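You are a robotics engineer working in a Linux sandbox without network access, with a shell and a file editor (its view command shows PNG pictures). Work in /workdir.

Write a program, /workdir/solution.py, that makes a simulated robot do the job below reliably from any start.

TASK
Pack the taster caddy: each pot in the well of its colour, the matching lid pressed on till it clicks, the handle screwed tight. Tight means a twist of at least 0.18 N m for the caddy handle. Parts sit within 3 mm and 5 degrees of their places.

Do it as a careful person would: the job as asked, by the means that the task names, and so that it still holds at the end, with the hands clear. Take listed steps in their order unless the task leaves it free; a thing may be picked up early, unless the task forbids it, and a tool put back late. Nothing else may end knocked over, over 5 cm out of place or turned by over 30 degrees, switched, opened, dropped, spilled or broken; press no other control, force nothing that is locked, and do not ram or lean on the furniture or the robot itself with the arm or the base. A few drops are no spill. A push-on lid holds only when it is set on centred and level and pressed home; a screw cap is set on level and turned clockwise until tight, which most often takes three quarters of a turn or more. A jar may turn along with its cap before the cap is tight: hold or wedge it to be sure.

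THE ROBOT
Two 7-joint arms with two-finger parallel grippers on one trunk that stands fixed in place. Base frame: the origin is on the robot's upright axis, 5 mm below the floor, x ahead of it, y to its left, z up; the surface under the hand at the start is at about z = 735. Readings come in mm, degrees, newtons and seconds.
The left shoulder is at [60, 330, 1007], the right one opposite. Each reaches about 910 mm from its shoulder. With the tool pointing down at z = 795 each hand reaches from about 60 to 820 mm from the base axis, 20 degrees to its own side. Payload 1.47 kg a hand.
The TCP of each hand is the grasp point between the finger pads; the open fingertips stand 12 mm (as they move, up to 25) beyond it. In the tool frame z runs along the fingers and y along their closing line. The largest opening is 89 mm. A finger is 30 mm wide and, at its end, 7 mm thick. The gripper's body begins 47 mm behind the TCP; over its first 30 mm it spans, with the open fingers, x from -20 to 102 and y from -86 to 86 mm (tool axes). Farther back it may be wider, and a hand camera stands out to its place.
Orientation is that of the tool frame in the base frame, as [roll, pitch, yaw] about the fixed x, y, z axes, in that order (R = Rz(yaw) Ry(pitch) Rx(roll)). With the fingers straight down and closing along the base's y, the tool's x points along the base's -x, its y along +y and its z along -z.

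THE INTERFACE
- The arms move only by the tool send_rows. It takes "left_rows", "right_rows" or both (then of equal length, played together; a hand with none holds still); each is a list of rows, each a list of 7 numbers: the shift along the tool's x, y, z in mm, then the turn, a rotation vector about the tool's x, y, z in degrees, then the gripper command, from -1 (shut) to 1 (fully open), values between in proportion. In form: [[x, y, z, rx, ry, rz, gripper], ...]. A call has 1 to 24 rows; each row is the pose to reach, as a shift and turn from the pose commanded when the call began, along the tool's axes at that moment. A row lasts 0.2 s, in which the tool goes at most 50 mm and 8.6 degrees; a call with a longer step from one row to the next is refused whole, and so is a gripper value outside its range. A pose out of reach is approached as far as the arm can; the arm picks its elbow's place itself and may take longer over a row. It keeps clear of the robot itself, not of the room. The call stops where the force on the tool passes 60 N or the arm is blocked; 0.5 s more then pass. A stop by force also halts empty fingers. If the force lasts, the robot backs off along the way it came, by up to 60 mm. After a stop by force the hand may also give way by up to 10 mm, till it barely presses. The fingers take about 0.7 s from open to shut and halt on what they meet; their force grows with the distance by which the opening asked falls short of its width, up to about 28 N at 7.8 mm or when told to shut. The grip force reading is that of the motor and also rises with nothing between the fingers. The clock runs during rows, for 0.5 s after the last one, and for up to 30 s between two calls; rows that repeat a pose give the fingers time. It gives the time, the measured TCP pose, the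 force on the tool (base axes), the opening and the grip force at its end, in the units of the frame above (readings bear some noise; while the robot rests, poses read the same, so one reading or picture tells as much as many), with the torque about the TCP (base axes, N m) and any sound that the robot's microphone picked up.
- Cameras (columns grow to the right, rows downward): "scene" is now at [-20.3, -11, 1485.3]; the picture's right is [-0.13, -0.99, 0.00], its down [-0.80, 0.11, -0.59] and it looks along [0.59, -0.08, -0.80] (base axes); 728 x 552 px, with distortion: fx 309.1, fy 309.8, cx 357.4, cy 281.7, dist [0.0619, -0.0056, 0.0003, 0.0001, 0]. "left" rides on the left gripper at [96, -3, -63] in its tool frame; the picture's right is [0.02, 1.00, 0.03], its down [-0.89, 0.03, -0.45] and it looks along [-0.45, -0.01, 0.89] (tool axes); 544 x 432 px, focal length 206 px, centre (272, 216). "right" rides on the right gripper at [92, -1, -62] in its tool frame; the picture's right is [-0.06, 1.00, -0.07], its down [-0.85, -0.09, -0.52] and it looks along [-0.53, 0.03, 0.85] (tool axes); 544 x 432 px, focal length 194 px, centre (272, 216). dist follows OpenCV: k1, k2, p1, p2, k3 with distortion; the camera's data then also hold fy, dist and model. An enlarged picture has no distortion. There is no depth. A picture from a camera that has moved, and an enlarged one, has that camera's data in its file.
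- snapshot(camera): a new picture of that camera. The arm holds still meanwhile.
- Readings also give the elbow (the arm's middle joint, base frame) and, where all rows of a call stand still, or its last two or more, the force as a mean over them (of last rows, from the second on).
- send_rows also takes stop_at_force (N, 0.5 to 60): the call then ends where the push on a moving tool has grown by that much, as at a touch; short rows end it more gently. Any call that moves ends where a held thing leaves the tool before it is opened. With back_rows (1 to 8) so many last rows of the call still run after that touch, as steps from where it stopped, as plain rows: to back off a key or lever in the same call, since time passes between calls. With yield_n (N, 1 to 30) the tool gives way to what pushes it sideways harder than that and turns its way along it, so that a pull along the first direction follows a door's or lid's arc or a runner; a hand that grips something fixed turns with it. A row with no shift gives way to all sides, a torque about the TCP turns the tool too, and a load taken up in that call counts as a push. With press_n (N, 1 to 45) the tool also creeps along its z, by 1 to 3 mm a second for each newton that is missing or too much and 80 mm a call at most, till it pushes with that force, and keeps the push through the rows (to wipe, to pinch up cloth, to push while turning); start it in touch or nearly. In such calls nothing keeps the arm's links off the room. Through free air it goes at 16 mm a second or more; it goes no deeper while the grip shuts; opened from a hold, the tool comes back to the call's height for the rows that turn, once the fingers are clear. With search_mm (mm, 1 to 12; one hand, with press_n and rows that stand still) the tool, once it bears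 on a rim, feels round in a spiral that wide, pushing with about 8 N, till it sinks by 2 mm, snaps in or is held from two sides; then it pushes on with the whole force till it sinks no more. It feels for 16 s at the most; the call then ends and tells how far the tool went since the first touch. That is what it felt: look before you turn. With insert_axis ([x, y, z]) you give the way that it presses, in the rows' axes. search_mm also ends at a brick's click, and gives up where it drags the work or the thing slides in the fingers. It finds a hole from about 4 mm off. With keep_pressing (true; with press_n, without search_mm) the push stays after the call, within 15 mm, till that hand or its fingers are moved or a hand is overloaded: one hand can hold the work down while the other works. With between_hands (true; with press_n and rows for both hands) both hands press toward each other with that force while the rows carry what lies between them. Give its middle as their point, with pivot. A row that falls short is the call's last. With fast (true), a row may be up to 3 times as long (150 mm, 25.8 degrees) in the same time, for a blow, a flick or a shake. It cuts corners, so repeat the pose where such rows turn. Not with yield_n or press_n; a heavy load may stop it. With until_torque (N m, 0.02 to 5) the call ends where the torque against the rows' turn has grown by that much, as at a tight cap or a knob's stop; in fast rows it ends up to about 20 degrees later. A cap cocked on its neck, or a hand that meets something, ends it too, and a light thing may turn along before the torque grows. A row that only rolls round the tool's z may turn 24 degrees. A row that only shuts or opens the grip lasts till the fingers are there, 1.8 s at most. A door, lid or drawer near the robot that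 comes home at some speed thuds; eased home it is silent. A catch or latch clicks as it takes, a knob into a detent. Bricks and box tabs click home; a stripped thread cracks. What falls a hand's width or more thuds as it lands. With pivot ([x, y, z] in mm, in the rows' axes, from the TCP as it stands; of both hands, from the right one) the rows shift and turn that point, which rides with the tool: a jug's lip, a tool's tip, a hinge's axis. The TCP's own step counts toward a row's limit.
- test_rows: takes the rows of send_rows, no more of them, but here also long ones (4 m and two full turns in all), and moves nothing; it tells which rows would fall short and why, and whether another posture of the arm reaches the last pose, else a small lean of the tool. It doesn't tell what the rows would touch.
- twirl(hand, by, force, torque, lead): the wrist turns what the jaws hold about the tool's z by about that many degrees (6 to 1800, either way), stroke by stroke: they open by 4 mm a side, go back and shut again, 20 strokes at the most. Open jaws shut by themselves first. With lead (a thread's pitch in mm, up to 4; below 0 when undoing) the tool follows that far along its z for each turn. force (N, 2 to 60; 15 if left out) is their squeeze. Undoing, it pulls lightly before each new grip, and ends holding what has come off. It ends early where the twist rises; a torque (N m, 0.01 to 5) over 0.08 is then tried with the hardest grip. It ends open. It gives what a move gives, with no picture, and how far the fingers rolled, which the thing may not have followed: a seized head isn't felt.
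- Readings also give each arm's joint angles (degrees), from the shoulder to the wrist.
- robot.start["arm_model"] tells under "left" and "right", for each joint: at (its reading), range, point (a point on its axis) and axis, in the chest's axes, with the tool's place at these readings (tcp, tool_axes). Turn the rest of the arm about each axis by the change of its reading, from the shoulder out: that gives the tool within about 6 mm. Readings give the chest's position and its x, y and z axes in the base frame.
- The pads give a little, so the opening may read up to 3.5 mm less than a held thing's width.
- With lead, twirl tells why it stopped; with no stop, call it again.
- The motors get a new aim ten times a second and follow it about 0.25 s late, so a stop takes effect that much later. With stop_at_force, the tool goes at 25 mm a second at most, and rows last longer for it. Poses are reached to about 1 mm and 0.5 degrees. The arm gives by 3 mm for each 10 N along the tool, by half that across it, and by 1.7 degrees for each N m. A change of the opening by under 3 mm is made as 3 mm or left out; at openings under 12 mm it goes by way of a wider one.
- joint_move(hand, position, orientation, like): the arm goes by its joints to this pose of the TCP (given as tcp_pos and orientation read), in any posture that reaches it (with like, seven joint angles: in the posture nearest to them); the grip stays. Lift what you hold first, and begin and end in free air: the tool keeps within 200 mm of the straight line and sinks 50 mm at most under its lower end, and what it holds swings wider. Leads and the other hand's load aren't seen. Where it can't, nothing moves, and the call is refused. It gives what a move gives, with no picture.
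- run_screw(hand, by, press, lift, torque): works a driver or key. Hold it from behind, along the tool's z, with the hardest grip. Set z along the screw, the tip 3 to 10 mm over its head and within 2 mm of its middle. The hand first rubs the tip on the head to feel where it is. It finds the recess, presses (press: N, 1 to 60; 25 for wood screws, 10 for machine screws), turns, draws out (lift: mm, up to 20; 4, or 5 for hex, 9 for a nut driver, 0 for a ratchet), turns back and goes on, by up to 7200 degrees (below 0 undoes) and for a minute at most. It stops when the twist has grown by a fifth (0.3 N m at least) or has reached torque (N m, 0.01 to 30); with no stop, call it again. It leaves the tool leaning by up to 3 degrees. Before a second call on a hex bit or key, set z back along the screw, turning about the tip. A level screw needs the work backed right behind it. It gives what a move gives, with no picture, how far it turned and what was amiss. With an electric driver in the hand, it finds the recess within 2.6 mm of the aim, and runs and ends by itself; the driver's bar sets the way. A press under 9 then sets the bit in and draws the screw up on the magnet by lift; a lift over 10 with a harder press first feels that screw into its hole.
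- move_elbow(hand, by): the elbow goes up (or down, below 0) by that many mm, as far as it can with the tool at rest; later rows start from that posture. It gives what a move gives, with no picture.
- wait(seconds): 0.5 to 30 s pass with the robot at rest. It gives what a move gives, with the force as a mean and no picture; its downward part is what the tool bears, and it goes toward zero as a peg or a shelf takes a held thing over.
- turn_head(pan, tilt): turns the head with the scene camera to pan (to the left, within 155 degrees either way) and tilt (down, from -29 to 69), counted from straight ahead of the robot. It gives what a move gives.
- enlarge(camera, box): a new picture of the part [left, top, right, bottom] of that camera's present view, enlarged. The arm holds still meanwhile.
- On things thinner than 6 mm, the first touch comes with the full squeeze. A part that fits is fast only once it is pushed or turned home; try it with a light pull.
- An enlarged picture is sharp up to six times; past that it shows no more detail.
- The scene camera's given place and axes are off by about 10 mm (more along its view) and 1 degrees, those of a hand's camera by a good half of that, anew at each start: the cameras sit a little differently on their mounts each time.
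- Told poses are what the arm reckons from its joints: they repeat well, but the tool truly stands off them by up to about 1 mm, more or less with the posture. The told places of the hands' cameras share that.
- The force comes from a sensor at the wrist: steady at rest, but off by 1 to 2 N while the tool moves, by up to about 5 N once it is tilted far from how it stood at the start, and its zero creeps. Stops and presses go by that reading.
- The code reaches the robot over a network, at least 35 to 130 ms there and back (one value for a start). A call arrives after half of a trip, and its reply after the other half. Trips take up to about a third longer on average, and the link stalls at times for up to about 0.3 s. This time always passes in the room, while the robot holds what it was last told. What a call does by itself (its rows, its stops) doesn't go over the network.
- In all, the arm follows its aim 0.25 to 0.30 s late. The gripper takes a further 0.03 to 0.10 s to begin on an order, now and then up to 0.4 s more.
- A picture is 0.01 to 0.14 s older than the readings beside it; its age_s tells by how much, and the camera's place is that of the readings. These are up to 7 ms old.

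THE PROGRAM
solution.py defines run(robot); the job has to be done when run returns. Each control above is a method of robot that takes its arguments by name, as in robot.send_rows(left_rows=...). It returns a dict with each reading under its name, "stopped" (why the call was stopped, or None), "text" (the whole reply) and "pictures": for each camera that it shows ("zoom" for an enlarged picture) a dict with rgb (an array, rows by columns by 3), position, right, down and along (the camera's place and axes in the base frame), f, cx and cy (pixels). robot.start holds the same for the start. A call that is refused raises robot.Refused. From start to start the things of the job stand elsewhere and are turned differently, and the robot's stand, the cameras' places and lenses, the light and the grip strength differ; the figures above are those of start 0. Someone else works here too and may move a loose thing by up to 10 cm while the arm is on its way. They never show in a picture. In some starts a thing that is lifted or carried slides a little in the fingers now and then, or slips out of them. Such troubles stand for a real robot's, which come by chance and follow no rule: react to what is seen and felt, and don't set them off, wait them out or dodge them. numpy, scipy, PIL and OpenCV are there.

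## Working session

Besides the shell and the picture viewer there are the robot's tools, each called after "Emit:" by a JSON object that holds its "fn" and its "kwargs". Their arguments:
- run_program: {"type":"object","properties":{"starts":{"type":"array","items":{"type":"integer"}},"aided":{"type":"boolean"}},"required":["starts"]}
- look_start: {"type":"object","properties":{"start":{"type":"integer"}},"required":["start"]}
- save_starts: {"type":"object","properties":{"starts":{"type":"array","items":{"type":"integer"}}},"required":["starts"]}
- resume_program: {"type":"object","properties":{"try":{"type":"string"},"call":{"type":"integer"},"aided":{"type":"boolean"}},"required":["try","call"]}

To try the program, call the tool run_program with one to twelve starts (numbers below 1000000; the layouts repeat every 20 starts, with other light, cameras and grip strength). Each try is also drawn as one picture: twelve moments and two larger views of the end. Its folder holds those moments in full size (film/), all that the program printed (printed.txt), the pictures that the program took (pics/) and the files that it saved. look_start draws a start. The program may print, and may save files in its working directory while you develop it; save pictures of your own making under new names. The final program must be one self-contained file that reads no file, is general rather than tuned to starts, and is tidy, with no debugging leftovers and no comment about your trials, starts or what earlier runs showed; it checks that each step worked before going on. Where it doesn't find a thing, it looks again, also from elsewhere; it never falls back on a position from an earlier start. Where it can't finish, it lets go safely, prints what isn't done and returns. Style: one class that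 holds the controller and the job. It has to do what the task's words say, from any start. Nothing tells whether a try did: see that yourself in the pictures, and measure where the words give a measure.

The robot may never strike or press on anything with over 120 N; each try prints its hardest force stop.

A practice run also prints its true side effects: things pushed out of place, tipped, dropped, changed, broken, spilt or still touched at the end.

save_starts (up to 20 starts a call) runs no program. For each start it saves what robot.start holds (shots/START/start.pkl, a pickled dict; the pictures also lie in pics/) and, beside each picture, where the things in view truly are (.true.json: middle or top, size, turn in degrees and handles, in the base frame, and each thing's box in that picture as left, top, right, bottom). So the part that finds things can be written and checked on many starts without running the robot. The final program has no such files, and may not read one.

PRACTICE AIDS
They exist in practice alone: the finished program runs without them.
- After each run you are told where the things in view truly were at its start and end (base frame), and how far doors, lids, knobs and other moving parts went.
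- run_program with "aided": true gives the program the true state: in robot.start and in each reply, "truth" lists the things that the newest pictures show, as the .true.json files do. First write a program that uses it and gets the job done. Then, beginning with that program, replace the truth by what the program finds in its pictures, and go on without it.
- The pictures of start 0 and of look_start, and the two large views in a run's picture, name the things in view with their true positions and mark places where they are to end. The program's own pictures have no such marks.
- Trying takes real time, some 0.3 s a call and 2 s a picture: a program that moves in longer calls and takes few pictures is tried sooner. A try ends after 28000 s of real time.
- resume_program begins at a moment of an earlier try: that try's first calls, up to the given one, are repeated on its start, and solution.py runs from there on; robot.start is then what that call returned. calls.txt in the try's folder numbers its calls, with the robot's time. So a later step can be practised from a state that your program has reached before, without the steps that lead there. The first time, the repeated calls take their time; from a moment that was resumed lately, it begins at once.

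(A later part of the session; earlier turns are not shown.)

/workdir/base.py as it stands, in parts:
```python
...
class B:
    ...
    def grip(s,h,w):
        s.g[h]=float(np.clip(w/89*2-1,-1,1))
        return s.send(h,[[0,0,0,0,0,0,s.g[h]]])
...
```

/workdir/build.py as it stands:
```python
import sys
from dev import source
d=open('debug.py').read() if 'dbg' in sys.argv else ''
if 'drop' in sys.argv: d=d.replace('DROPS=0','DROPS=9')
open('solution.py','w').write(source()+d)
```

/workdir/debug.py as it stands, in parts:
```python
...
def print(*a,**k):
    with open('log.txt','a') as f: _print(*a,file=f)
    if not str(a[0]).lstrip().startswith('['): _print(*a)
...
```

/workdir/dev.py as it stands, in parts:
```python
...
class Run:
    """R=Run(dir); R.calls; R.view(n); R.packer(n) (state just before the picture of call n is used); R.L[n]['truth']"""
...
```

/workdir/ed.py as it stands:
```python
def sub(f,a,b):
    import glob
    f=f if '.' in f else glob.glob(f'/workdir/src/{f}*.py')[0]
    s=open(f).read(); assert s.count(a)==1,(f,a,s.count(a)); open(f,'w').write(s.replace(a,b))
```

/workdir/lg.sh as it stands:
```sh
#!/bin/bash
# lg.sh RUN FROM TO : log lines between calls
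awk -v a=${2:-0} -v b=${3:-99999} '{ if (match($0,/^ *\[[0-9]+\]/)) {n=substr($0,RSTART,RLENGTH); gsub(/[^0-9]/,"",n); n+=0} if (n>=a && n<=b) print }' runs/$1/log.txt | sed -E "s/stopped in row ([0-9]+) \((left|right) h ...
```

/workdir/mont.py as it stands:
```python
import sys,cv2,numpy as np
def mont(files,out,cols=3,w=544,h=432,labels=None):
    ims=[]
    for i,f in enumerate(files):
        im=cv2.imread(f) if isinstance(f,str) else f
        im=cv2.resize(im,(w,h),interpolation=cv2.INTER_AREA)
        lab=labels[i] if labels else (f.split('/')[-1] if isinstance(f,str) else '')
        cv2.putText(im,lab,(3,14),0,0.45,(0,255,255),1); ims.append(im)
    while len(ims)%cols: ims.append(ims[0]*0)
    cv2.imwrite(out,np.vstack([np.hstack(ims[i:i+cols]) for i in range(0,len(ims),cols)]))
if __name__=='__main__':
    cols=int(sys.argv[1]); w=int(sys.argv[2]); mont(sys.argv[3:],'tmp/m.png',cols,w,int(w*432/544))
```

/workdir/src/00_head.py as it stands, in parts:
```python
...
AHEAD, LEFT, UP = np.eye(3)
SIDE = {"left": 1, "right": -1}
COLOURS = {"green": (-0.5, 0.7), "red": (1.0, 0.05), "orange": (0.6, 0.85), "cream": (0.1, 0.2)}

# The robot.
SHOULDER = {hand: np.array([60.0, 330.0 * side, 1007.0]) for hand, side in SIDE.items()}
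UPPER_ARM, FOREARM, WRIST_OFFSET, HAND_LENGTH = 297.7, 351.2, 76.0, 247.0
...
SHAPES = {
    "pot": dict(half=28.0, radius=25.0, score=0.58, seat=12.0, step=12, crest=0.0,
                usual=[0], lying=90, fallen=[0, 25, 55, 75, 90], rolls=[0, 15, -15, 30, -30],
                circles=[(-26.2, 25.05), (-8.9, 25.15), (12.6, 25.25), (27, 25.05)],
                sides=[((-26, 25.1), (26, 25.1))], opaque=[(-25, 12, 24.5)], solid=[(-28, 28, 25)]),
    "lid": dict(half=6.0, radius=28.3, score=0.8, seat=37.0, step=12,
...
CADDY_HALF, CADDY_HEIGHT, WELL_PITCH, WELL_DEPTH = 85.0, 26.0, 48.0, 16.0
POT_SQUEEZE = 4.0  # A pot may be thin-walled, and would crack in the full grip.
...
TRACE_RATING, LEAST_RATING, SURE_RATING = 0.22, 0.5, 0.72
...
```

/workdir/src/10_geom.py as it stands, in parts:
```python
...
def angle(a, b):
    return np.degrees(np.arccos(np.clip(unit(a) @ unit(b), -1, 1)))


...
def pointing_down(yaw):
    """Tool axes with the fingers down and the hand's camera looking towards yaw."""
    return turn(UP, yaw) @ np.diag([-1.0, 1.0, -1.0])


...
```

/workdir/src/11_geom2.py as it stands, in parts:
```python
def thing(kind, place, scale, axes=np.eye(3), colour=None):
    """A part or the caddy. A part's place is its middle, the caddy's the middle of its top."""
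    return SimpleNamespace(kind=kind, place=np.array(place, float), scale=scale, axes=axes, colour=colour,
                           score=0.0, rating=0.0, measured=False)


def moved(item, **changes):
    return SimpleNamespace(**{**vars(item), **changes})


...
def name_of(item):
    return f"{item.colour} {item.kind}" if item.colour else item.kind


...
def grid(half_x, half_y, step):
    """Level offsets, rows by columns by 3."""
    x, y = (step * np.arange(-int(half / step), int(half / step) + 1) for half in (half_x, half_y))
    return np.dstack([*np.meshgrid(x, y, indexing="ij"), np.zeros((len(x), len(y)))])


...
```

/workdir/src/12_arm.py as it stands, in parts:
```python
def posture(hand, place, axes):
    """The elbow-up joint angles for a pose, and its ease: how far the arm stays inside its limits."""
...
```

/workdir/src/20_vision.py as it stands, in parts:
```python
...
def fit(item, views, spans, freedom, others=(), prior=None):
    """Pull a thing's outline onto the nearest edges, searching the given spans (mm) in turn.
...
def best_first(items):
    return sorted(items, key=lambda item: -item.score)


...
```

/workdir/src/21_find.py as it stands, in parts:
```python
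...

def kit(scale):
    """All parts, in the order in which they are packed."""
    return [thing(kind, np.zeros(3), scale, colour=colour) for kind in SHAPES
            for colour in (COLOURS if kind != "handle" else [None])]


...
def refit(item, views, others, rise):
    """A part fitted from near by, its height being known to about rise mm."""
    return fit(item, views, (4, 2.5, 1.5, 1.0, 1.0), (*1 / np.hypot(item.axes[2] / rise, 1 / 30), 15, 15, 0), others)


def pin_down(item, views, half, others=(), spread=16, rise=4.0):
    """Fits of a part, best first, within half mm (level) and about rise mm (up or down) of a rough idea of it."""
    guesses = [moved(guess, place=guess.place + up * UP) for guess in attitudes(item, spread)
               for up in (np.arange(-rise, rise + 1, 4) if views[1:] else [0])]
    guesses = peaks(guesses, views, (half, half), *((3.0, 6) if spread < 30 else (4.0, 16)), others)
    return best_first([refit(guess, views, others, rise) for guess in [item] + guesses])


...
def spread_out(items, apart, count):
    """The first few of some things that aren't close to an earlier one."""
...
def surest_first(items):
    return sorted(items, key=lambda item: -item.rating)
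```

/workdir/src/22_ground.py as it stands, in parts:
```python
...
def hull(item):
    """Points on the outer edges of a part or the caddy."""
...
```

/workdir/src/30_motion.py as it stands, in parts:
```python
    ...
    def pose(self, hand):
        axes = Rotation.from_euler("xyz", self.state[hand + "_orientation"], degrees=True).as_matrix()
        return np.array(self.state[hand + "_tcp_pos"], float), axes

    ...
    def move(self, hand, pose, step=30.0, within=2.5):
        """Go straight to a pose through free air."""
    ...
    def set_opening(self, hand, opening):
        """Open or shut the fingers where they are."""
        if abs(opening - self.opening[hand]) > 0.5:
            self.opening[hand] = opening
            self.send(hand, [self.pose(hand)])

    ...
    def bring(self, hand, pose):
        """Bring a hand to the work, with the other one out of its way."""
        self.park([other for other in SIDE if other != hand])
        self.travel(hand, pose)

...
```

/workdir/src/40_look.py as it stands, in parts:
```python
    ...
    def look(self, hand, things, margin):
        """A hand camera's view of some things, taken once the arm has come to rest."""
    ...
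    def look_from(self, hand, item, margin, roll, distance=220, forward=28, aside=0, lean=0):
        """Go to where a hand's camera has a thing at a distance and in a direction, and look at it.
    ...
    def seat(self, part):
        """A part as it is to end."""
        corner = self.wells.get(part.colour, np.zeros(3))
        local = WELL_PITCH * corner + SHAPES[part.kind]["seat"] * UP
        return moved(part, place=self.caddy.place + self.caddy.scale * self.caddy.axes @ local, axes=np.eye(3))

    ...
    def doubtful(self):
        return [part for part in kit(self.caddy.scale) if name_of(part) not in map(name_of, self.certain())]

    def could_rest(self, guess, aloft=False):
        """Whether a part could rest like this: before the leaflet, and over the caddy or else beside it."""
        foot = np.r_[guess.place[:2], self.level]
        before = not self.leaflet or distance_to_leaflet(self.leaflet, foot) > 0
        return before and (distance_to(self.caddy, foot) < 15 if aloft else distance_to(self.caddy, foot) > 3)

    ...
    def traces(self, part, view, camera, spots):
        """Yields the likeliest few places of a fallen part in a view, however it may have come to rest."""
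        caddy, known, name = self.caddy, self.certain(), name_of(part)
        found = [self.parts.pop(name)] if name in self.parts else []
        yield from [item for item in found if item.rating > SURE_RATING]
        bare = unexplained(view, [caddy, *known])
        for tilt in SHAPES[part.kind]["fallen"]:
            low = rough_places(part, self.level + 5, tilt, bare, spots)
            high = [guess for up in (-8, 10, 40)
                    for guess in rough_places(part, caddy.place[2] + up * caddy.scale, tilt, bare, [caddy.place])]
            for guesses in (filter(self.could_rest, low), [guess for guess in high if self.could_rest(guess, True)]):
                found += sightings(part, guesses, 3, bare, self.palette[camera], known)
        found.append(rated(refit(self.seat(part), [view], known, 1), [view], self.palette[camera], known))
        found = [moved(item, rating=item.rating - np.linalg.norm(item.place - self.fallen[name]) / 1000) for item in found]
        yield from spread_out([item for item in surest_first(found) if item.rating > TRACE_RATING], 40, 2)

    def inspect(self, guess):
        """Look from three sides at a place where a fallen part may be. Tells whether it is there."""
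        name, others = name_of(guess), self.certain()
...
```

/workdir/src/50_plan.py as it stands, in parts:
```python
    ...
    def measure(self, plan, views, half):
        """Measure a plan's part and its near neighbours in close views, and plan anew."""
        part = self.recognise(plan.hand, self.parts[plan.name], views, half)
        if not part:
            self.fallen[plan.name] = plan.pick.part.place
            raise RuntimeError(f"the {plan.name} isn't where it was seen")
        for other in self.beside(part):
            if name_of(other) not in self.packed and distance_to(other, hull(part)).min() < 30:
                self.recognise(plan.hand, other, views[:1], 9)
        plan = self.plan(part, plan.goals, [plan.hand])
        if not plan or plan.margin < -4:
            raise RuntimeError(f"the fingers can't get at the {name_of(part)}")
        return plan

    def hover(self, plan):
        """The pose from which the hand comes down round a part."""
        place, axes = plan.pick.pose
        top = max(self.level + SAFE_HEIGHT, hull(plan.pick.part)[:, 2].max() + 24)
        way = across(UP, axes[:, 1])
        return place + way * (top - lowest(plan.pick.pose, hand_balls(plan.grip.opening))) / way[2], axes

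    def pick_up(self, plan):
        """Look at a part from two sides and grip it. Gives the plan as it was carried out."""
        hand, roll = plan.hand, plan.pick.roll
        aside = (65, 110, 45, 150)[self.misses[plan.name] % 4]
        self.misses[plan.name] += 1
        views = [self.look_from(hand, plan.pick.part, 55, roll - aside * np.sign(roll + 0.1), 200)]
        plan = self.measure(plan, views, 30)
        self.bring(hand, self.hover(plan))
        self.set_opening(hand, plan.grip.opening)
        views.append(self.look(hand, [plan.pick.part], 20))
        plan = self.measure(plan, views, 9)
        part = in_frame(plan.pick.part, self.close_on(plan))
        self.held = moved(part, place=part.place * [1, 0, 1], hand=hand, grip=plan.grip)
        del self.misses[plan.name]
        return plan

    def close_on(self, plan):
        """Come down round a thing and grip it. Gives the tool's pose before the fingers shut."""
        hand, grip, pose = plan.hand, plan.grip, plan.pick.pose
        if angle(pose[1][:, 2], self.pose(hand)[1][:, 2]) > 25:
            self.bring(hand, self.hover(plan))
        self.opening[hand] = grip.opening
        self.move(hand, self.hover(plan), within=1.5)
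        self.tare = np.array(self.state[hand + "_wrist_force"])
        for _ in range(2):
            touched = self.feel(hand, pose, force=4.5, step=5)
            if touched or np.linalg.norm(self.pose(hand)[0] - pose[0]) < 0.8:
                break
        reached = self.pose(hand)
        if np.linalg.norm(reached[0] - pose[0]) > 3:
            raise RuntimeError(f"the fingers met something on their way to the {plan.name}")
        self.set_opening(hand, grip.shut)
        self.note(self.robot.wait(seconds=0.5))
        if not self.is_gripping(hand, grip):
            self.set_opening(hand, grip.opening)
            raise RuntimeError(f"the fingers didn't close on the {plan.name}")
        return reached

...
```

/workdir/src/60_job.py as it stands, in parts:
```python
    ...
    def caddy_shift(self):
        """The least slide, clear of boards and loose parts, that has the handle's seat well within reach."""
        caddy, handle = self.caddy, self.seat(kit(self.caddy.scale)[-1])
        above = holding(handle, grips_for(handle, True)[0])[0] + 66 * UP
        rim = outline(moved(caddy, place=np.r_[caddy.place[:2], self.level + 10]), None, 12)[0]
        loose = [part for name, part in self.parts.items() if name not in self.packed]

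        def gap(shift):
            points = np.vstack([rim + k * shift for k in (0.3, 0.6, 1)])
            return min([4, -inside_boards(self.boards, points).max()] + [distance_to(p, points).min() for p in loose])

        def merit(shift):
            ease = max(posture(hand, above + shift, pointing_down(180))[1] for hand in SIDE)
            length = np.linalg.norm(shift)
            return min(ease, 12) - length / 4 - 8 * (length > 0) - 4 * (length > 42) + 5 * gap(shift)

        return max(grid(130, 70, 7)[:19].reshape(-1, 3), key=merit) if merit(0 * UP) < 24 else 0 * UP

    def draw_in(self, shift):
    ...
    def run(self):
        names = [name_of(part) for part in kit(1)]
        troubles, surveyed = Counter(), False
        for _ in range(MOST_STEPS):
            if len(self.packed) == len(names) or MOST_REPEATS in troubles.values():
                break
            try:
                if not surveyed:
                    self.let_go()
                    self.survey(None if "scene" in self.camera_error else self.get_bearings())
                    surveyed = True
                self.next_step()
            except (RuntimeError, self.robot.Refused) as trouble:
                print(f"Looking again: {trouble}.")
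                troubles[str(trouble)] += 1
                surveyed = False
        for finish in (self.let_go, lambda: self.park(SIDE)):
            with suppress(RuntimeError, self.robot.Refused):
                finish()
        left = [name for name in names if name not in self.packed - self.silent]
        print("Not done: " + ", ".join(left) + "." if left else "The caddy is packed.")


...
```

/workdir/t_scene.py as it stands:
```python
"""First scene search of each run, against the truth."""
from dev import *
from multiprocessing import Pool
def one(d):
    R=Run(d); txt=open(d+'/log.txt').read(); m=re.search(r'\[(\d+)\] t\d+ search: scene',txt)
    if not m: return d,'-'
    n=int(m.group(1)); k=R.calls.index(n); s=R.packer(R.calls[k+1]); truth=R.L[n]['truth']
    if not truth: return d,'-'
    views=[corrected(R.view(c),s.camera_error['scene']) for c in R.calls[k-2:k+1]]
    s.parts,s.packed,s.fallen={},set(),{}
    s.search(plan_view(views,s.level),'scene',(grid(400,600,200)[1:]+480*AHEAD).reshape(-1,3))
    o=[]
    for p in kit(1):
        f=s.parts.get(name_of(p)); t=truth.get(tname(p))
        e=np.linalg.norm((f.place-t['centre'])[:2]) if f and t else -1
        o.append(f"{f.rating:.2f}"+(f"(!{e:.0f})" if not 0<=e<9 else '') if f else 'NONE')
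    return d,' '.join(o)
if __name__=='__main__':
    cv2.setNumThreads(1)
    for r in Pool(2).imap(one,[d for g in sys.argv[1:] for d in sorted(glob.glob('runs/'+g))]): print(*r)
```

```bash
cd /workdir && grep -n "kit(" src/[0-9]*.py && python3 - <<'E'
from ed import sub
sub('21','''def kit(scale):
    """All parts, in the order in which they are packed."""
    return [thing(kind, np.zeros(3), scale, colour=colour) for kind in SHAPES
            for colour in (COLOURS if kind != "handle" else [None])]
''','''def kit(caddy):
    """A caddy's parts, in the order in which they are packed. Each knows the level of the table."""
    return [moved(thing(kind, caddy.place, caddy.scale, colour=colour), level=hull(caddy)[:, 2].min())
            for kind, colour in PARTS]
''')
sub('00','''
# The robot.''','''PARTS = [*product(("pot", "lid"), COLOURS), ("handle", None)]

# The robot.''')
sub('21','''    """A part fitted from near by, its height being known to about rise mm."""
    return fit(item, views, (4, 2.5, 1.5, 1.0, 1.0), (*1 / np.hypot(item.axes[2] / rise, 1 / 30), 15, 15, 0), others)
''','''    """A part fitted from near by, its height being known to about rise mm. Sunk into the table, it scores less."""
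    found = fit(item, views, (4, 2.5, 1.5, 1.0, 1.0), (*1 / np.hypot(item.axes[2] / rise, 1 / 30), 15, 15, 0), others)
    sunk = max(item.level - 3 - hull(found)[:, 2].min(), 0)
    return moved(found, score=found.score / (1 + (sunk / 10) ** 2))
''')
sub('21','''    return best_first([refit(guess, views, others, rise) for guess in [item] + guesses])
''','''    return sorted([refit(guess, views, others, rise) for guess in [item] + guesses],
                  key=lambda found: item.measured * np.linalg.norm(found.place - item.place) / 300 - found.score)
''')
sub('40','''        yield from spread_out([item for item in surest_first(found) if item.rating > TRACE_RATING], 40, 2)
''','''        yield from spread_out([item for item in surest_first(found) if item.rating > TRACE_RATING], 40, 2)
        below = moved(part, place=np.r_[self.fallen[name][:2], self.level + 24])
        yield below if self.could_rest(below) else moved(below, place=below.place + CADDY_HEIGHT * UP)
''')
sub('50','''        """Measure a plan's part and its near neighbours in close views, and plan anew."""''','''        """Measure a plan's part and its near neighbours in close views. Gives a new plan, if there is one."""''')
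sub('50','''        if not plan or plan.margin < -4:
            raise RuntimeError(f"the fingers can't get at the {name_of(part)}")
        return plan
''','''        return plan if plan and plan.margin > -4 else None
''')
sub('50','''        plan = self.measure(plan, views, 30)
        self.bring(hand, self.hover(plan))
        self.set_opening(hand, plan.grip.opening)
        views.append(self.look(hand, [plan.pick.part], 20))
        plan = self.measure(plan, views, 9)
''','''        rough = self.measure(plan, views, 30)
        if rough:
            self.bring(hand, self.hover(rough))
            self.set_opening(hand, rough.grip.opening)
        part = self.parts[plan.name]
        views.append(self.look(hand, [part], 20) if rough else self.look_from(hand, part, 20, roll, 200))
        plan = self.measure(plan, views, 9)
        if not plan:
            raise RuntimeError(f"the fingers can't get at the {name_of(part)}")
''')
sub('50','''        if angle(pose[1][:, 2], self.pose(hand)[1][:, 2]) > 25:
            self.bring(hand, self.hover(plan))
        self.opening[hand] = grip.opening
        self.move(hand, self.hover(plan), within=1.5)
''','''        here, hover = self.pose(hand), self.hover(plan)
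        if angle(here[1][:, 2], hover[1][:, 2]) > 25 or np.linalg.norm(here[0] - hover[0]) > 40:
            self.bring(hand, hover)
        self.opening[hand] = grip.opening
        self.move(hand, hover, within=1.5)
''')
sub('60','''        def merit(shift):
            ease = max(posture(hand, above + shift, pointing_down(180))[1] for hand in SIDE)
            length = np.linalg.norm(shift)
            return min(ease, 12) - length / 4 - 8 * (length > 0) - 4 * (length > 42) + 5 * gap(shift)

        return max(grid(130, 70, 7)[:19].reshape(-1, 3), key=merit) if merit(0 * UP) < 24 else 0 * UP
''','''        def ease(shift):
            return max(posture(hand, above + shift, pointing_down(180))[1] for hand in SIDE)

        def merit(shift):
            length = np.linalg.norm(shift)
            return min(ease(shift), 12) - length / 4 - 8 * (length > 0) - 4 * (length > 42) + 5 * gap(shift)

        return max(grid(130, 70, 7)[:19].reshape(-1, 3), key=merit) if ease(0 * UP) < 4 else 0 * UP
''')
sub('60','kit(self.caddy.scale)[-1]','kit(self.caddy)[-1]')
sub('60','kit(self.caddy.scale) if','kit(self.caddy) if')
sub('40','kit(self.caddy.scale) if','kit(self.caddy) if')
sub('60','names = [name_of(part) for part in kit(1)]','names = [f"{colour} {kind}" if colour else kind for kind, colour in PARTS]')
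sub('debug.py','kit(1)','kit(s.caddy)')
E
python3 t_scene.py '017_*' '026_*'; cat t_trace.py | head -30
```

```text
src/21_find.py:101:def kit(scale):
src/40_look.py:190:        return [part for part in kit(self.caddy.scale) if name_of(part) not in map(name_of, self.certain())]
src/60_job.py:168:        caddy, handle = self.caddy, self.seat(kit(self.caddy.scale)[-1])
src/60_job.py:205:        due = [part for part in kit(self.caddy.scale) if name_of(part) not in self.packed]
src/60_job.py:242:        names = [name_of(part) for part in kit(1)]
from dev import *
def case(d,n,name,hv=()):
    R=Run(d); k=[c for c in R.calls if c>n][2]; p=R.packer(k); p.inspected=[]
    plan=plan_view([R.view(c) for c in (k-2,k-1,k)],p.level); spots=(grid(400,600,200)[1:]+480*AHEAD).reshape(-1,3)
    p.follow_caddy([plan],[p.parts[n] for n in p.packed]); p.parts={k:p.parts[k] for k in p.packed}; p.fallen={name:np.array([float(x) for x in re.search(rf'\[{n}\] DROP.* at \[(.*?)\]',open(R.d+'/log.txt').read())[1].split()]) if n!=154 else np.array([675,141,874.])}; G=[]
    p.inspect=lambda g:G.append(g); t0=time.time(); p.search(plan,'scene',spots)
    t=R.L[k]['truth'][tname(G[0])] if G else None
    f=lambda g:f"r{g.rating:.2f} e{np.linalg.norm(g.place-t['centre']):.0f} t{angle(g.axes[:,2],UP):.0f}"
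    print(d,name,'T',t and t['tilt'],[f(g) for g in G],round(time.time()-t0))
    if hv:
        t0=time.time(); g=min(G,key=lambda g:np.linalg.norm(g.place-t['centre']))
        print('    joint',f(fallen_part(g,[R.view(c) for c in hv],p.palette['left'],p.certain(),p.caddy)),round(time.time()-t0))
if __name__=='__main__':
    case('025_start8',60,'orange pot',(74,88,95)); case('025_start9',113,'green pot',(129,133,151)); case('025_start12',109,'red pot',(124,145,149))
    case('025_start13',91,'cream pot',(99,114,139)); case('025_start14',146,'green pot'); case('025_start19',158,'green pot',(191,211,239)); case('019_start1',154,'green pot',(202,205,161))multiprocessing.pool.RemoteTraceback: 
"""
Traceback (most recent call last):
  File "/workdir/t_scene.py", line 13, in one
    for p in kit(1):
             ~~~^^^
  File "built", line 571, in kit
AttributeError: 'int' object has no attribute 'place'
"""

The above exception was the direct cause of the following exception:

Traceback (most recent call last):
  File "/workdir/t_scene.py", line 20, in <module>
    for r in Pool(2).imap(one,[d for g in sys.argv[1:] for d in sorted(glob.glob('runs/'+g))]): print(*r)
             ~~~~~~~~~~~~^^^^^^^^^^^^^^^^^^^^^^^^^^^^^^^^^^^^^^^^^^^^^^^^^^^^^^^^^^^^^^^^^^^^^
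AttributeError: 'int' object has no attribute 'place'
```

```bash
cd /workdir && sed -i 's/kit(1)/kit(s.caddy)/' t_scene.py && python3 t_scene.py '017_*' '026_*'; python3 build.py dbg drop
```

```text
runs/017_start0 0.88 0.91 1.10 0.90 1.02 1.05 1.04 0.99 0.76
runs/017_start1 1.09 1.17 1.16 1.07 0.83 1.10 1.07 NONE 0.97
runs/017_start2 0.80 1.16 0.88 0.88 1.08 1.02 0.93 0.99 0.84
runs/017_start3 1.07 0.98 1.02 1.08 1.02 1.03 1.04 0.91 0.83
runs/017_start4 1.20 1.01 1.00 0.81 1.08 1.07 1.08 1.01 1.02
runs/017_start5 0.96 0.87 1.11 0.80 1.08 1.03 1.02 1.00 1.00
runs/026_start108 1.21 1.13 1.15 1.05 1.09 1.07 1.07 0.94 1.03
runs/026_start109 0.85 1.16 1.11 0.89 1.03 1.04 0.97 1.00 0.83
runs/026_start112 0.78 0.93 1.08 1.02 0.75 1.04 1.01 0.96 1.03
runs/026_start115 1.06 1.12 0.94 0.90 1.06 1.01 1.07 0.96 0.95
runs/026_start117 1.06 1.07 1.15 0.90 1.05 1.05 0.73 1.03 1.06
runs/026_start118 0.98 1.18 1.05 1.06 1.06 1.08 1.09 1.01 1.02
```

Emit:
{"fn": "run_program", "kwargs": {"starts": [121,122,123,125,133,139], "aided": true}}

```text
start 121: the program ran to its end; ended at 717 s after 357 calls; force stops 0; side effects: none; picture: runs/030_start121/film.png
truly, at the start (base frame, mm): taster caddy middle [629.0, 44.0, 760.0], turned -78.0 degrees; red cracker pot middle [541.0, 280.0, 776.0], turned -60.0 degrees; green cracker pot middle [665.0, 252.0, 776.0], turned 13.0 degrees; orange cracker pot middle [618.0, -144.0, 776.0], turned -67.0 degrees; cream cracker pot middle [539.0, -214.0, 776.0], turned -16.0 degrees; red pot lid middle [745.0, -223.0, 754.0], turned 58.0 degrees; green pot lid middle [685.0, 431.0, 752.0], turned 48.0 degrees; orange pot lid middle [524.0, 172.0, 754.0], turned -153.0 degrees; cream pot lid middle [731.0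, 274.0, 754.0], turned -80.0 degrees; caddy handle middle [768.0, -118.0, 761.0], turned 45.0 degrees; caddy parts board middle [574.0, 298.0, 744.0], turned 110.0 degrees; caddy parts board middle [645.0, -202.0, 744.0], turned 86.0 degrees
truly, at the end (base frame, mm): taster caddy middle [629.0, 44.0, 760.0], turned -78.0 degrees; red cracker pot middle [585.0, 154.0, 775.0], turned -54.0 degrees; green cracker pot middle [686.0, 6.0, 778.0], turned -11.0 degrees; orange cracker pot middle [572.0, 81.0, 778.0], turned -43.0 degrees; cream cracker pot middle [591.0, -13.0, 778.0], turned 6.0 degrees; red pot lid middle [745.0, -223.0, 754.0], turned 58.0 degrees; green pot lid middle [685.0, 431.0, 752.0], turned 48.0 degrees; orange pot lid middle [524.0, 172.0, 754.0], turned -153.0 degrees; cream pot lid middle [731.0, 274.0, 754.0], turned -80.0 degrees; caddy handle middle [767.0, -116.0, 761.0], turned 84.0 degrees; brown mailer right front ear middle [541.0, -650.0, 741.0], turned to -0.0 degrees (shut 90.0, open 0.0); brown mailer right inner wall middle [573.0, -752.0, 741.0], turned to 0.0 degrees (shut 90.0, open 0.0); brown mailer right wall top middle [590.0, -728.0, 741.0], turned to 0.0 degrees (shut 90.0, open 0.0)
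truly, parts that move: brown mailer right front ear turns from 90 (shut) to 0 (open) degrees: -0 at the start, -0 to -0 on the way, -0 at the end; brown mailer right inner wall turns from 90 (shut) to 0 (open) degrees: 0 at the start, 0 to 0 on the way, 0 at the end; brown mailer right wall top turns from 90 (shut) to 0 (open) degrees: 0 at the start, 0 to 0 on the way, 0 at the end; brown mailer left front ear turns from 90 (shut) to 0 (open) degrees: -0 at the start, -0 to -0 on the way, -0 at the end; brown mailer left inner wall turns from 90 (shut) to 0 (open) degrees: 0 at the start, 0 to 0 on the way, 0 at the end; brown mailer left wall top turns from 90 (shut) to 0 (open) degrees: 0 at the start, 0 to 0 on the way, 0 at the end; brown mailer left outer wall turns from 90 (shut) to 0 (open) degrees: 0 at the start, 0 to 0 on the way, 0 at the end; brown mailer front wall turns from 90 (shut) to 0 (open) degrees: 0 at the start, 0 to 0 on the way, 0 at the end
Looking again: the red pot isn't where it was seen.
Looking again: the cream pot slipped out of the fingers.
   REFUSED joint_move it found no way there; nothing moved
Looking again: the red pot slipped out of the fingers.
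   REFUSED joint_move it found no way there; nothing moved
Looking again: the fingers met something on their way to the red pot.
Traceback (most recent call last):
  File "solution.py", line 1809, in run
    try: CaddyPacker(r).run()
         ~~~~~~~~~~~~~~~~~~^^
  File "solution.py", line 1729, in run
    self.survey(None if "scene" in self.camera_error else self.get_bearings())
    ~~~~~~~~~~~^^^^^^^^^^^^^^^^^^^^^^^^^^^^^^^^^^^^^^^^^^^^^^^^^^^^^^^^^^^^^^^
  File "solution.py", line 1175, in survey
    self.follow_caddy([plan], [self.parts[name] for name in self.packed])
                               ~~~~~~~~~~^^^^^^
KeyError: 'green pot'

cpu 217

start 122: the program ran to its end; ended at 435 s after 212 calls; force stops 0; side effects: none; picture: runs/030_start122/film.png
truly, at the start (base frame, mm): taster caddy middle [580.0, 130.0, 747.0], turned 8.0 degrees; red cracker pot middle [543.0, -143.0, 763.0], turned 29.0 degrees; green cracker pot middle [611.0, 417.0, 755.0], turned 80.0 degrees; orange cracker pot middle [368.0, -96.0, 758.0], turned -81.0 degrees; cream cracker pot middle [550.0, 297.0, 763.0], turned -16.0 degrees; red pot lid middle [341.0, 225.0, 740.0], turned 78.0 degrees; green pot lid middle [352.0, 346.0, 742.0], turned -120.0 degrees; orange pot lid middle [569.0, -63.0, 742.0], turned 25.0 degrees; cream pot lid middle [412.0, -180.0, 742.0], turned 125.0 degrees; caddy handle middle [453.0, -113.0, 752.0], turned -140.0 degrees; caddy parts board middle [528.0, -153.0, 732.0], turned -100.0 degrees; caddy parts board middle [451.0, 336.0, 732.0], turned -86.0 degrees; caddy leaflet middle [848.0, 58.0, 861.0], turned -92.0 degrees
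truly, at the end (base frame, mm): taster caddy middle [580.0, 130.0, 747.0], turned 8.0 degrees; red cracker pot middle [529.0, 170.0, 765.0], turned 53.0 degrees; green cracker pot middle [620.0, 182.0, 765.0], turned 56.0 degrees; orange cracker pot middle [449.0, 12.0, 752.0], turned 13.0 degrees; cream cracker pot middle [632.0, 91.0, 765.0], turned -44.0 degrees; red pot lid middle [341.0, 225.0, 740.0], turned 78.0 degrees; green pot lid middle [352.0, 346.0, 742.0], turned -120.0 degrees; orange pot lid middle [570.0, -63.0, 742.0], turned 25.0 degrees; cream pot lid middle [412.0, -180.0, 742.0], turned 125.0 degrees; caddy handle middle [452.0, -111.0, 752.0], turned 139.0 degrees; brown mailer left front ear middle [355.0, -549.0, 730.0], turned to -0.0 degrees (shut 90.0, open 0.0); brown mailer front wall middle [425.0, -649.0, 730.0], turned to 0.0 degrees (shut 90.0, open 0.0); brown mailer right front ear middle [497.0, -748.0, 730.0], turned to -0.0 degrees (shut 90.0, open 0.0); brown mailer left outer wall middle [424.0, -497.0, 730.0], turned to 0.0 degrees (shut 90.0, open 0.0); brown mailer middle [497.0, -598.0, 730.0], turned -54.0 degrees; brown mailer left wall top middle [407.0, -472.0, 730.0], turned to 0.0 degrees (shut 90.0, open 0.0)
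truly, parts that move: brown mailer left front ear turns from 90 (shut) to 0 (open) degrees: -0 at the start, -0 to -0 on the way, -0 at the end; brown mailer front wall turns from 90 (shut) to 0 (open) degrees: 0 at the start, 0 to 0 on the way, 0 at the end; brown mailer right front ear turns from 90 (shut) to 0 (open) degrees: -0 at the start, -0 to -0 on the way, -0 at the end; brown mailer left outer wall turns from 90 (shut) to 0 (open) degrees: 0 at the start, 0 to 0 on the way, 0 at the end; brown mailer left wall top turns from 90 (shut) to 0 (open) degrees: 0 at the start, 0 to 0 on the way, 0 at the end; brown mailer left lid wing turns from 90 (shut) to 0 (open) degrees: 0 at the start, 0 to 0 on the way, 0 at the end; brown mailer left back ear turns from 90 (shut) to 0 (open) degrees: 0 at the start, 0 to 0 on the way, 0 at the end; brown mailer left inner wall turns from 90 (shut) to 0 (open) degrees: 0 at the start, 0 to 0 on the way, 0 at the end
Looking again: the orange pot slipped out of the fingers.
Looking again: the fingers can't get at the orange pot.
Traceback (most recent call last):
  File "solution.py", line 1809, in run
    try: CaddyPacker(r).run()
         ~~~~~~~~~~~~~~~~~~^^
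  File "solution.py", line 1729, in run
    self.survey(None if "scene" in self.camera_error else self.get_bearings())
    ~~~~~~~~~~~^^^^^^^^^^^^^^^^^^^^^^^^^^^^^^^^^^^^^^^^^^^^^^^^^^^^^^^^^^^^^^^
  File "solution.py", line 1175, in survey
    self.follow_caddy([plan], [self.parts[name] for name in self.packed])
                               ~~~~~~~~~~^^^^^^
KeyError: 'red pot'

cpu 145

start 123: the program ran to its end; ended at 1161 s after 581 calls; force stops 0; side effects: caddy pot orange is still touched; picture: runs/030_start123/film.png
truly, at the start (base frame, mm): taster caddy middle [607.0, 26.0, 746.0], turned -99.0 degrees; red cracker pot middle [435.0, -292.0, 762.0], turned 78.0 degrees; green cracker pot middle [750.0, 260.0, 762.0], turned 142.0 degrees; orange cracker pot middle [642.0, -234.0, 762.0], turned -151.0 degrees; cream cracker pot middle [560.0, 227.0, 762.0], turned 128.0 degrees; red pot lid middle [457.0, 137.0, 736.0], turned 158.0 degrees; green pot lid middle [549.0, -291.0, 739.0], turned 26.0 degrees; orange pot lid middle [456.0, -156.0, 739.0], turned 116.0 degrees; cream pot lid middle [585.0, 292.0, 739.0], turned -155.0 degrees; caddy handle middle [547.0, -230.0, 750.0], turned -156.0 degrees; caddy parts board middle [609.0, 237.0, 729.0], turned -100.0 degrees; caddy parts board middle [547.0, -206.0, 729.0], turned -96.0 degrees
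truly, at the end (base frame, mm): taster caddy middle [607.0, 26.0, 746.0], turned -99.0 degrees; red cracker pot middle [663.0, 66.0, 764.0], turned 162.0 degrees; green cracker pot middle [648.0, -30.0, 764.0], turned -35.0 degrees; orange cracker pot middle [567.0, 82.0, 806.0], turned -28.0 degrees; cream cracker pot middle [552.0, -15.0, 764.0], turned 179.0 degrees; red pot lid middle [457.0, 137.0, 736.0], turned 158.0 degrees; green pot lid middle [549.0, -291.0, 739.0], turned 26.0 degrees; orange pot lid middle [456.0, -156.0, 739.0], turned 116.0 degrees; cream pot lid middle [585.0, 292.0, 739.0], turned -155.0 degrees; caddy handle middle [546.0, -228.0, 750.0], turned 124.0 degrees; caddy parts board middle [609.0, 237.0, 729.0], turned -100.0 degrees; caddy parts board middle [547.0, -206.0, 729.0], turned -96.0 degrees; caddy leaflet middle [944.0, 85.0, 858.0], turned -100.0 degrees
truly, parts that move: brown mailer right front ear turns from 90 (shut) to 0 (open) degrees: -0 at the start, -0 to -0 on the way, -0 at the end; brown mailer right inner wall turns from 90 (shut) to 0 (open) degrees: 0 at the start, 0 to 0 on the way, 0 at the end; brown mailer right wall top turns from 90 (shut) to 0 (open) degrees: 0 at the start, 0 to 0 on the way, 0 at the end; brown mailer right outer wall turns from 90 (shut) to 0 (open) degrees: 0 at the start, 0 to 0 on the way, 0 at the end; brown mailer front wall turns from 90 (shut) to 0 (open) degrees: 0 at the start, 0 to 0 on the way, 0 at the end; brown mailer right back ear turns from 90 (shut) to 0 (open) degrees: 0 at the start, 0 to 0 on the way, 0 at the end; brown mailer left inner wall turns from 90 (shut) to 0 (open) degrees: 0 at the start, 0 to 0 on the way, 0 at the end; brown mailer left front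 ear turns from 90 (shut) to 0 (open) degrees: -0 at the start, -0 to -0 on the way, -0 at the end
Looking again: the cream pot slipped out of the fingers.
Looking again: the green pot slipped out of the fingers.
Looking again: there is no room to put down the green pot.
Looking again: the fingers can't get at the cream pot.
Looking again: the orange pot slipped out of the fingers.
Traceback (most recent call last):
  File "solution.py", line 1809, in run
    try: CaddyPacker(r).run()
         ~~~~~~~~~~~~~~~~~~^^
  File "solution.py", line 1731, in run
    self.next_step()
    ~~~~~~~~~~~~~~^^
  File "solution.py", line 1702, in next_step
    {"pot": self.pack_pot, "lid": self.pack_lid, "handle": self.pack_handle}[due[0].kind](plan)
    ~~~~~~~~~~~~~~~~~~~~~~~~~~~~~~~~~~~~~~~~~~~~~~~~~~~~~~~~~~~~~~~~~~~~~~~~~~~~~~~~~~~~~^^^^^^
  File "solution.py", line 1506, in pack_pot
    self.lower_into(plan, WELL_DEPTH * pot.scale)
    ~~~~~~~~~~~~~~~^^^^^^^^^^^^^^^^^^^^^^^^^^^^^^
  File "solution.py", line 1489, in lower_into
    pose = raised(self.line_up(plan, proud + depth + 6), proud)
                  ~~~~~~~~~~~~^^^^^^^^^^^^^^^^^^^^^^^^^
  File "solution.py", line 1419, in line_up
    self.see_caddy(hand, view)
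    ~~~~~~~~~~~~~~^^^^^^^^^^^^
  File "solution.py", line 1169, in see_caddy
    if not self.follow_caddy([view], others) and not self.follow_caddy([self.look(hand, [self.caddy], 130)], others):
           ~~~~~~~~~~~~~~~~~^^^^^^^^^^^^^^^^
  File "solution.py", line 1771, in g
    s._before=s.held; o=f(s,*a,**k); m=after(s,o,*a)
                        ~^^^^^^^^^^
  File "solution.py", line 1163, in follow_caddy
    self.parts.update({name: self.seat(self.parts[name]) for name in self.packed})
                                       ~~~~~~~~~~^^^^^^
KeyError: 'red pot'

cpu 334

start 125: the program ran to its end; ended at 708 s after 360 calls; force stops 0; side effects: caddy lid cream is still touched; picture: runs/030_start125/film.png
truly, at the start (base frame, mm): taster caddy middle [615.0, 39.0, 745.0], turned -90.0 degrees; red cracker pot middle [541.0, 378.0, 760.0], turned -155.0 degrees; green cracker pot middle [586.0, 208.0, 760.0], turned 21.0 degrees; orange cracker pot middle [660.0, -187.0, 760.0], turned -139.0 degrees; cream cracker pot middle [639.0, -304.0, 760.0], turned -75.0 degrees; red pot lid middle [363.0, 176.0, 737.0], turned 17.0 degrees; green pot lid middle [496.0, -250.0, 740.0], turned 152.0 degrees; orange pot lid middle [418.0, 288.0, 740.0], turned -22.0 degrees; cream pot lid middle [462.0, -144.0, 737.0], turned 123.0 degrees; caddy handle middle [552.0, -175.0, 749.0], turned 11.0 degrees; caddy parts board middle [498.0, 252.0, 731.0], turned -63.0 degrees; caddy parts board middle [605.0, -231.0, 731.0], turned -80.0 degrees
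truly, at the end (base frame, mm): taster caddy middle [615.0, 40.0, 745.0], turned -90.0 degrees; red cracker pot middle [660.0, 84.0, 762.0], turned -179.0 degrees; green cracker pot middle [660.0, -5.0, 762.0], turned 8.0 degrees; orange cracker pot middle [571.0, 85.0, 762.0], turned -115.0 degrees; cream cracker pot middle [577.0, 2.0, 767.0], turned -45.0 degrees; red pot lid middle [511.0, 223.0, 740.0], turned 35.0 degrees; green pot lid middle [496.0, -250.0, 740.0], turned 152.0 degrees; orange pot lid middle [418.0, 288.0, 740.0], turned -22.0 degrees; cream pot lid middle [572.0, -5.0, 814.0], turned 132.0 degrees; caddy handle middle [552.0, -177.0, 749.0], turned -69.0 degrees; caddy parts board middle [605.0, -231.0, 731.0], turned -80.0 degrees; caddy parts board middle [498.0, 252.0, 731.0], turned -63.0 degrees; caddy leaflet middle [888.0, -21.0, 860.0], turned -86.0 degrees
truly, parts that move: brown mailer left front ear turns from 90 (shut) to 0 (open) degrees: -0 at the start, -0 to -0 on the way, -0 at the end; brown mailer front wall turns from 90 (shut) to 0 (open) degrees: 0 at the start, 0 to 0 on the way, 0 at the end; brown mailer left inner wall turns from 90 (shut) to 0 (open) degrees: 0 at the start, 0 to 0 on the way, 0 at the end; brown mailer left lid wing turns from 90 (shut) to 0 (open) degrees: 0 at the start, 0 to 0 on the way, 0 at the end; brown mailer left back ear turns from 90 (shut) to 0 (open) degrees: 0 at the start, 0 to 0 on the way, 0 at the end; brown mailer tuck flap turns from 90 (shut) to 0 (open) degrees: -0 at the start, -0 to -0 on the way, -0 at the end; brown mailer left wall top turns from 90 (shut) to 0 (open) degrees: 0 at the start, 0 to 0 on the way, 0 at the end; brown mailer left outer wall turns from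 90 (shut) to 0 (open) degrees: 0 at the start, 0 to 0 on the way, 0 at the end
Looking again: the red pot slipped out of the fingers.
Looking again: the red lid slipped out of the fingers.
Looking again: the cream lid slipped out of the fingers.
Traceback (most recent call last):
  File "solution.py", line 1809, in run
    try: CaddyPacker(r).run()
         ~~~~~~~~~~~~~~~~~~^^
  File "solution.py", line 1731, in run
    self.next_step()
    ~~~~~~~~~~~~~~^^
  File "solution.py", line 1702, in next_step
    {"pot": self.pack_pot, "lid": self.pack_lid, "handle": self.pack_handle}[due[0].kind](plan)
    ~~~~~~~~~~~~~~~~~~~~~~~~~~~~~~~~~~~~~~~~~~~~~~~~~~~~~~~~~~~~~~~~~~~~~~~~~~~~~~~~~~~~~^^^^^^
  File "solution.py", line 1525, in pack_lid
    hand, pose = plan.hand, self.line_up(plan, 15)
                            ~~~~~~~~~~~~^^^^^^^^^^
  File "solution.py", line 1419, in line_up
    self.see_caddy(hand, view)
    ~~~~~~~~~~~~~~^^^^^^^^^^^^
  File "solution.py", line 1169, in see_caddy
    if not self.follow_caddy([view], others) and not self.follow_caddy([self.look(hand, [self.caddy], 130)], others):
           ~~~~~~~~~~~~~~~~~^^^^^^^^^^^^^^^^
  File "solution.py", line 1771, in g
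    s._before=s.held; o=f(s,*a,**k); m=after(s,o,*a)
                        ~^^^^^^^^^^
  File "solution.py", line 1163, in follow_caddy
    self.parts.update({name: self.seat(self.parts[name]) for name in self.packed})
                                       ~~~~~~~~~~^^^^^^
KeyError: 'cream pot'

cpu 196

start 133: the program ran to its end; ended at 589 s after 296 calls; force stops 0; side effects: caddy pot red is still touched; picture: runs/030_start133/film.png
truly, at the start (base frame, mm): taster caddy middle [407.0, 28.0, 740.0], turned -96.0 degrees; red cracker pot middle [501.0, 309.0, 755.0], turned -144.0 degrees; green cracker pot middle [338.0, -216.0, 755.0], turned 101.0 degrees; orange cracker pot middle [527.0, -307.0, 755.0], turned 38.0 degrees; cream cracker pot middle [576.0, 123.0, 748.0], turned 173.0 degrees; red pot lid middle [376.0, 279.0, 734.0], turned -37.0 degrees; green pot lid middle [594.0, 244.0, 734.0], turned 83.0 degrees; orange pot lid middle [531.0, -175.0, 734.0], turned 158.0 degrees; cream pot lid middle [302.0, -336.0, 734.0], turned 144.0 degrees; caddy handle middle [421.0, -281.0, 744.0], turned 103.0 degrees; caddy parts board middle [415.0, -246.0, 724.0], turned -89.0 degrees; caddy parts board middle [465.0, 252.0, 724.0], turned -84.0 degrees; brown mailer tuck flap middle [543.0, -551.0, 722.0], turned to -0.0 degrees (shut 90.0, open 0.0); brown mailer left lid wing middle [411.0, -535.0, 722.0], turned to 0.0 degrees (shut 90.0, open 0.0); brown mailer lid middle [485.0, -610.0, 722.0], turned to -0.0 degrees (shut 90.0, open 0.0); caddy leaflet middle [787.0, 105.0, 853.0], turned -83.0 degrees
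truly, at the end (base frame, mm): taster caddy middle [406.0, 27.0, 740.0], turned -97.0 degrees; red cracker pot middle [458.0, 68.0, 798.0], turned -172.0 degrees; green cracker pot middle [447.0, -26.0, 758.0], turned 125.0 degrees; orange cracker pot middle [365.0, 80.0, 758.0], turned 72.0 degrees; cream cracker pot middle [353.0, -15.0, 758.0], turned 144.0 degrees; red pot lid middle [376.0, 279.0, 734.0], turned -37.0 degrees; green pot lid middle [594.0, 244.0, 734.0], turned 83.0 degrees; orange pot lid middle [531.0, -175.0, 734.0], turned 158.0 degrees; cream pot lid middle [302.0, -336.0, 734.0], turned 144.0 degrees; caddy handle middle [423.0, -281.0, 744.0], turned 23.0 degrees; caddy parts board middle [465.0, 252.0, 724.0], turned -84.0 degrees; caddy leaflet middle [787.0, 105.0, 853.0], turned -83.0 degrees; caddy parts board middle [415.0, -246.0, 724.0], turned -89.0 degrees
truly, parts that move: brown mailer tuck flap turns from 90 (shut) to 0 (open) degrees: -0 at the start, -0 to -0 on the way, -0 at the end; brown mailer left lid wing turns from 90 (shut) to 0 (open) degrees: 0 at the start, 0 to 0 on the way, 0 at the end; brown mailer lid turns from 90 (shut) to 0 (open) degrees: -0 at the start, -0 to -0 on the way, -0 at the end; brown mailer left back ear turns from 90 (shut) to 0 (open) degrees: 0 at the start, 0 to 0 on the way, 0 at the end; brown mailer left outer wall turns from 90 (shut) to 0 (open) degrees: 0 at the start, 0 to 0 on the way, 0 at the end; brown mailer left wall top turns from 90 (shut) to 0 (open) degrees: 0 at the start, 0 to 0 on the way, 0 at the end; brown mailer left inner wall turns from 90 (shut) to 0 (open) degrees: 0 at the start, 0 to 0 on the way, 0 at the end; brown mailer front wall turns from 90 (shut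) to 0 (open) degrees: 0 at the start, 0 to 0 on the way, 0 at the end
Looking again: the cream pot slipped out of the fingers.
Looking again: the orange pot slipped out of the fingers.
Looking again: the red pot slipped out of the fingers.
Traceback (most recent call last):
  File "solution.py", line 1809, in run
    try: CaddyPacker(r).run()
         ~~~~~~~~~~~~~~~~~~^^
  File "solution.py", line 1731, in run
    self.next_step()
    ~~~~~~~~~~~~~~^^
  File "solution.py", line 1702, in next_step
    {"pot": self.pack_pot, "lid": self.pack_lid, "handle": self.pack_handle}[due[0].kind](plan)
    ~~~~~~~~~~~~~~~~~~~~~~~~~~~~~~~~~~~~~~~~~~~~~~~~~~~~~~~~~~~~~~~~~~~~~~~~~~~~~~~~~~~~~^^^^^^
  File "solution.py", line 1506, in pack_pot
    self.lower_into(plan, WELL_DEPTH * pot.scale)
    ~~~~~~~~~~~~~~~^^^^^^^^^^^^^^^^^^^^^^^^^^^^^^
  File "solution.py", line 1489, in lower_into
    pose = raised(self.line_up(plan, proud + depth + 6), proud)
                  ~~~~~~~~~~~~^^^^^^^^^^^^^^^^^^^^^^^^^
  File "solution.py", line 1419, in line_up
    self.see_caddy(hand, view)
    ~~~~~~~~~~~~~~^^^^^^^^^^^^
  File "solution.py", line 1169, in see_caddy
    if not self.follow_caddy([view], others) and not self.follow_caddy([self.look(hand, [self.caddy], 130)], others):
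           ~~~~~~~~~~~~~~~~~^^^^^^^^^^^^^^^^
  File "solution.py", line 1771, in g
    s._before=s.held; o=f(s,*a,**k); m=after(s,o,*a)
                        ~^^^^^^^^^^
  File "solution.py", line 1163, in follow_caddy
    self.parts.update({name: self.seat(self.parts[name]) for name in self.packed})
                                       ~~~~~~~~~~^^^^^^
KeyError: 'green pot'

cpu 172

start 139: the program ran to its end; ended at 303 s after 210 calls; force stops 0; side effects: none; picture: runs/030_start139/film.png
truly, at the start (base frame, mm): taster caddy middle [695.0, 27.0, 748.0], turned -83.0 degrees; red cracker pot middle [500.0, -150.0, 760.0], turned -11.0 degrees; green cracker pot middle [786.0, 333.0, 756.0], turned 8.0 degrees; orange cracker pot middle [797.0, -191.0, 761.0], turned -12.0 degrees; cream cracker pot middle [766.0, 186.0, 759.0], turned -108.0 degrees; red pot lid middle [480.0, 196.0, 741.0], turned 87.0 degrees; green pot lid middle [579.0, -140.0, 741.0], turned -125.0 degrees; orange pot lid middle [660.0, 313.0, 741.0], turned -31.0 degrees; cream pot lid middle [538.0, -292.0, 741.0], turned 163.0 degrees; caddy handle middle [725.0, -257.0, 751.0], turned -138.0 degrees; caddy parts board middle [601.0, 253.0, 731.0], turned -86.0 degrees; caddy parts board middle [652.0, -224.0, 731.0], turned -88.0 degrees
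truly, at the end (base frame, mm): taster caddy middle [695.0, 27.0, 748.0], turned -83.0 degrees; red cracker pot middle [500.0, -150.0, 760.0], turned -11.0 degrees; green cracker pot middle [786.0, 333.0, 756.0], turned 8.0 degrees; orange cracker pot middle [797.0, -191.0, 761.0], turned -12.0 degrees; cream cracker pot middle [766.0, 186.0, 759.0], turned -108.0 degrees; red pot lid middle [480.0, 196.0, 741.0], turned 87.0 degrees; green pot lid middle [579.0, -140.0, 741.0], turned -125.0 degrees; orange pot lid middle [660.0, 313.0, 741.0], turned -31.0 degrees; cream pot lid middle [538.0, -292.0, 741.0], turned 163.0 degrees; caddy handle middle [725.0, -257.0, 751.0], turned -138.0 degrees; brown mailer left front ear middle [499.0, -640.0, 729.0], turned to -0.0 degrees (shut 90.0, open 0.0); brown mailer left inner wall middle [527.0, -537.0, 729.0], turned to 0.0 degrees (shut 90.0, open 0.0); brown mailer left wall top middle [545.0, -559.0, 729.0], turned to 0.0 degrees (shut 90.0, open 0.0); brown mailer front wall middle [575.0, -735.0, 729.0], turned to 0.0 degrees (shut 90.0, open 0.0); brown mailer left outer wall middle [564.0, -583.0, 729.0], turned to 0.0 degrees (shut 90.0, open 0.0)
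truly, parts that move: brown mailer left front ear turns from 90 (shut) to 0 (open) degrees: -0 at the start, -0 to -0 on the way, -0 at the end; brown mailer left inner wall turns from 90 (shut) to 0 (open) degrees: 0 at the start, 0 to 0 on the way, 0 at the end; brown mailer left wall top turns from 90 (shut) to 0 (open) degrees: 0 at the start, 0 to 0 on the way, 0 at the end; brown mailer front wall turns from 90 (shut) to 0 (open) degrees: 0 at the start, 0 to 0 on the way, 0 at the end; brown mailer left outer wall turns from 90 (shut) to 0 (open) degrees: 0 at the start, 0 to 0 on the way, 0 at the end; brown mailer left lid wing turns from 90 (shut) to 0 (open) degrees: 0 at the start, 0 to 0 on the way, 0 at the end
Looking again: the caddy isn't in the same place in all views.
Looking again: the caddy isn't in the same place in all views.
Looking again: the caddy isn't in the same place in all views.
Looking again: the caddy isn't in the same place in all views.
Looking again: the caddy isn't in the same place in all views.
Not done: green pot, red pot, orange pot, cream pot, green lid, red lid, orange lid, cream lid, handle.
cpu 37
```

```bash
cd /workdir && python3 - <<'E'
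from ed import sub
sub('60',"self.parts[plan.name] = self.seat(plan.pick.part)","self.parts[plan.name] = moved(self.seat(plan.pick.part), measured=True)")
E
./lg.sh 030_start139 0 100 200; python3 - <<'E'
from dev import *
import os
R=Run('030_start139'); print(R.calls[:22])
os.system("python3 mont.py 5 300 "+' '.join(R.files[n] for n in R.calls[3:13]))
E
```

```text
 [27] {saf: 2.5} p[630.2, 20.2, 778.6] F[-0.5, 0.4, 0.6] T[-0.04, -0.05, 0.01] w13.7 q7 -1.7 TOUCH 15
[29] t43 touch_caddy: 753.6 seen 752.8
[29] t43 calibrate: left caddy [695.4 28.6 753.3] tilt 0.0 sc 0.84 r 0.00 ERR [ 0.4 1.6 -0.8] T0 s 1.001/1.000 [-0.2 -1.7 0.6 -0.8 0. -0.6]
Looking again: the caddy isnt in the same place in all views.
 [68] {saf: 2.5} p[630.3, 20.3, 778.7] F[0.0, -0.3, 1.2] T[0.07, 0.07, -0.01] w14.3 q7 -1.4 TOUCH 16
[70] t104 touch_caddy: 753.7 seen 753.1
[70] t104 calibrate: left caddy [695.5 28.7 753.4] tilt 0.0 sc 0.84 r 0.00 ERR [ 0.5 1.7 -0.6] T0 s 1.001/1.000 [-0.1 -1.3 0.5 -0.7 0. -0.6]
Looking again: the caddy isnt in the same place in all views.
[5, 6, 7, 10, 13, 16, 19, 22, 33, 36, 39, 42, 45, 47, 48, 49, 52, 55, 58, 61, 64, 74]
```

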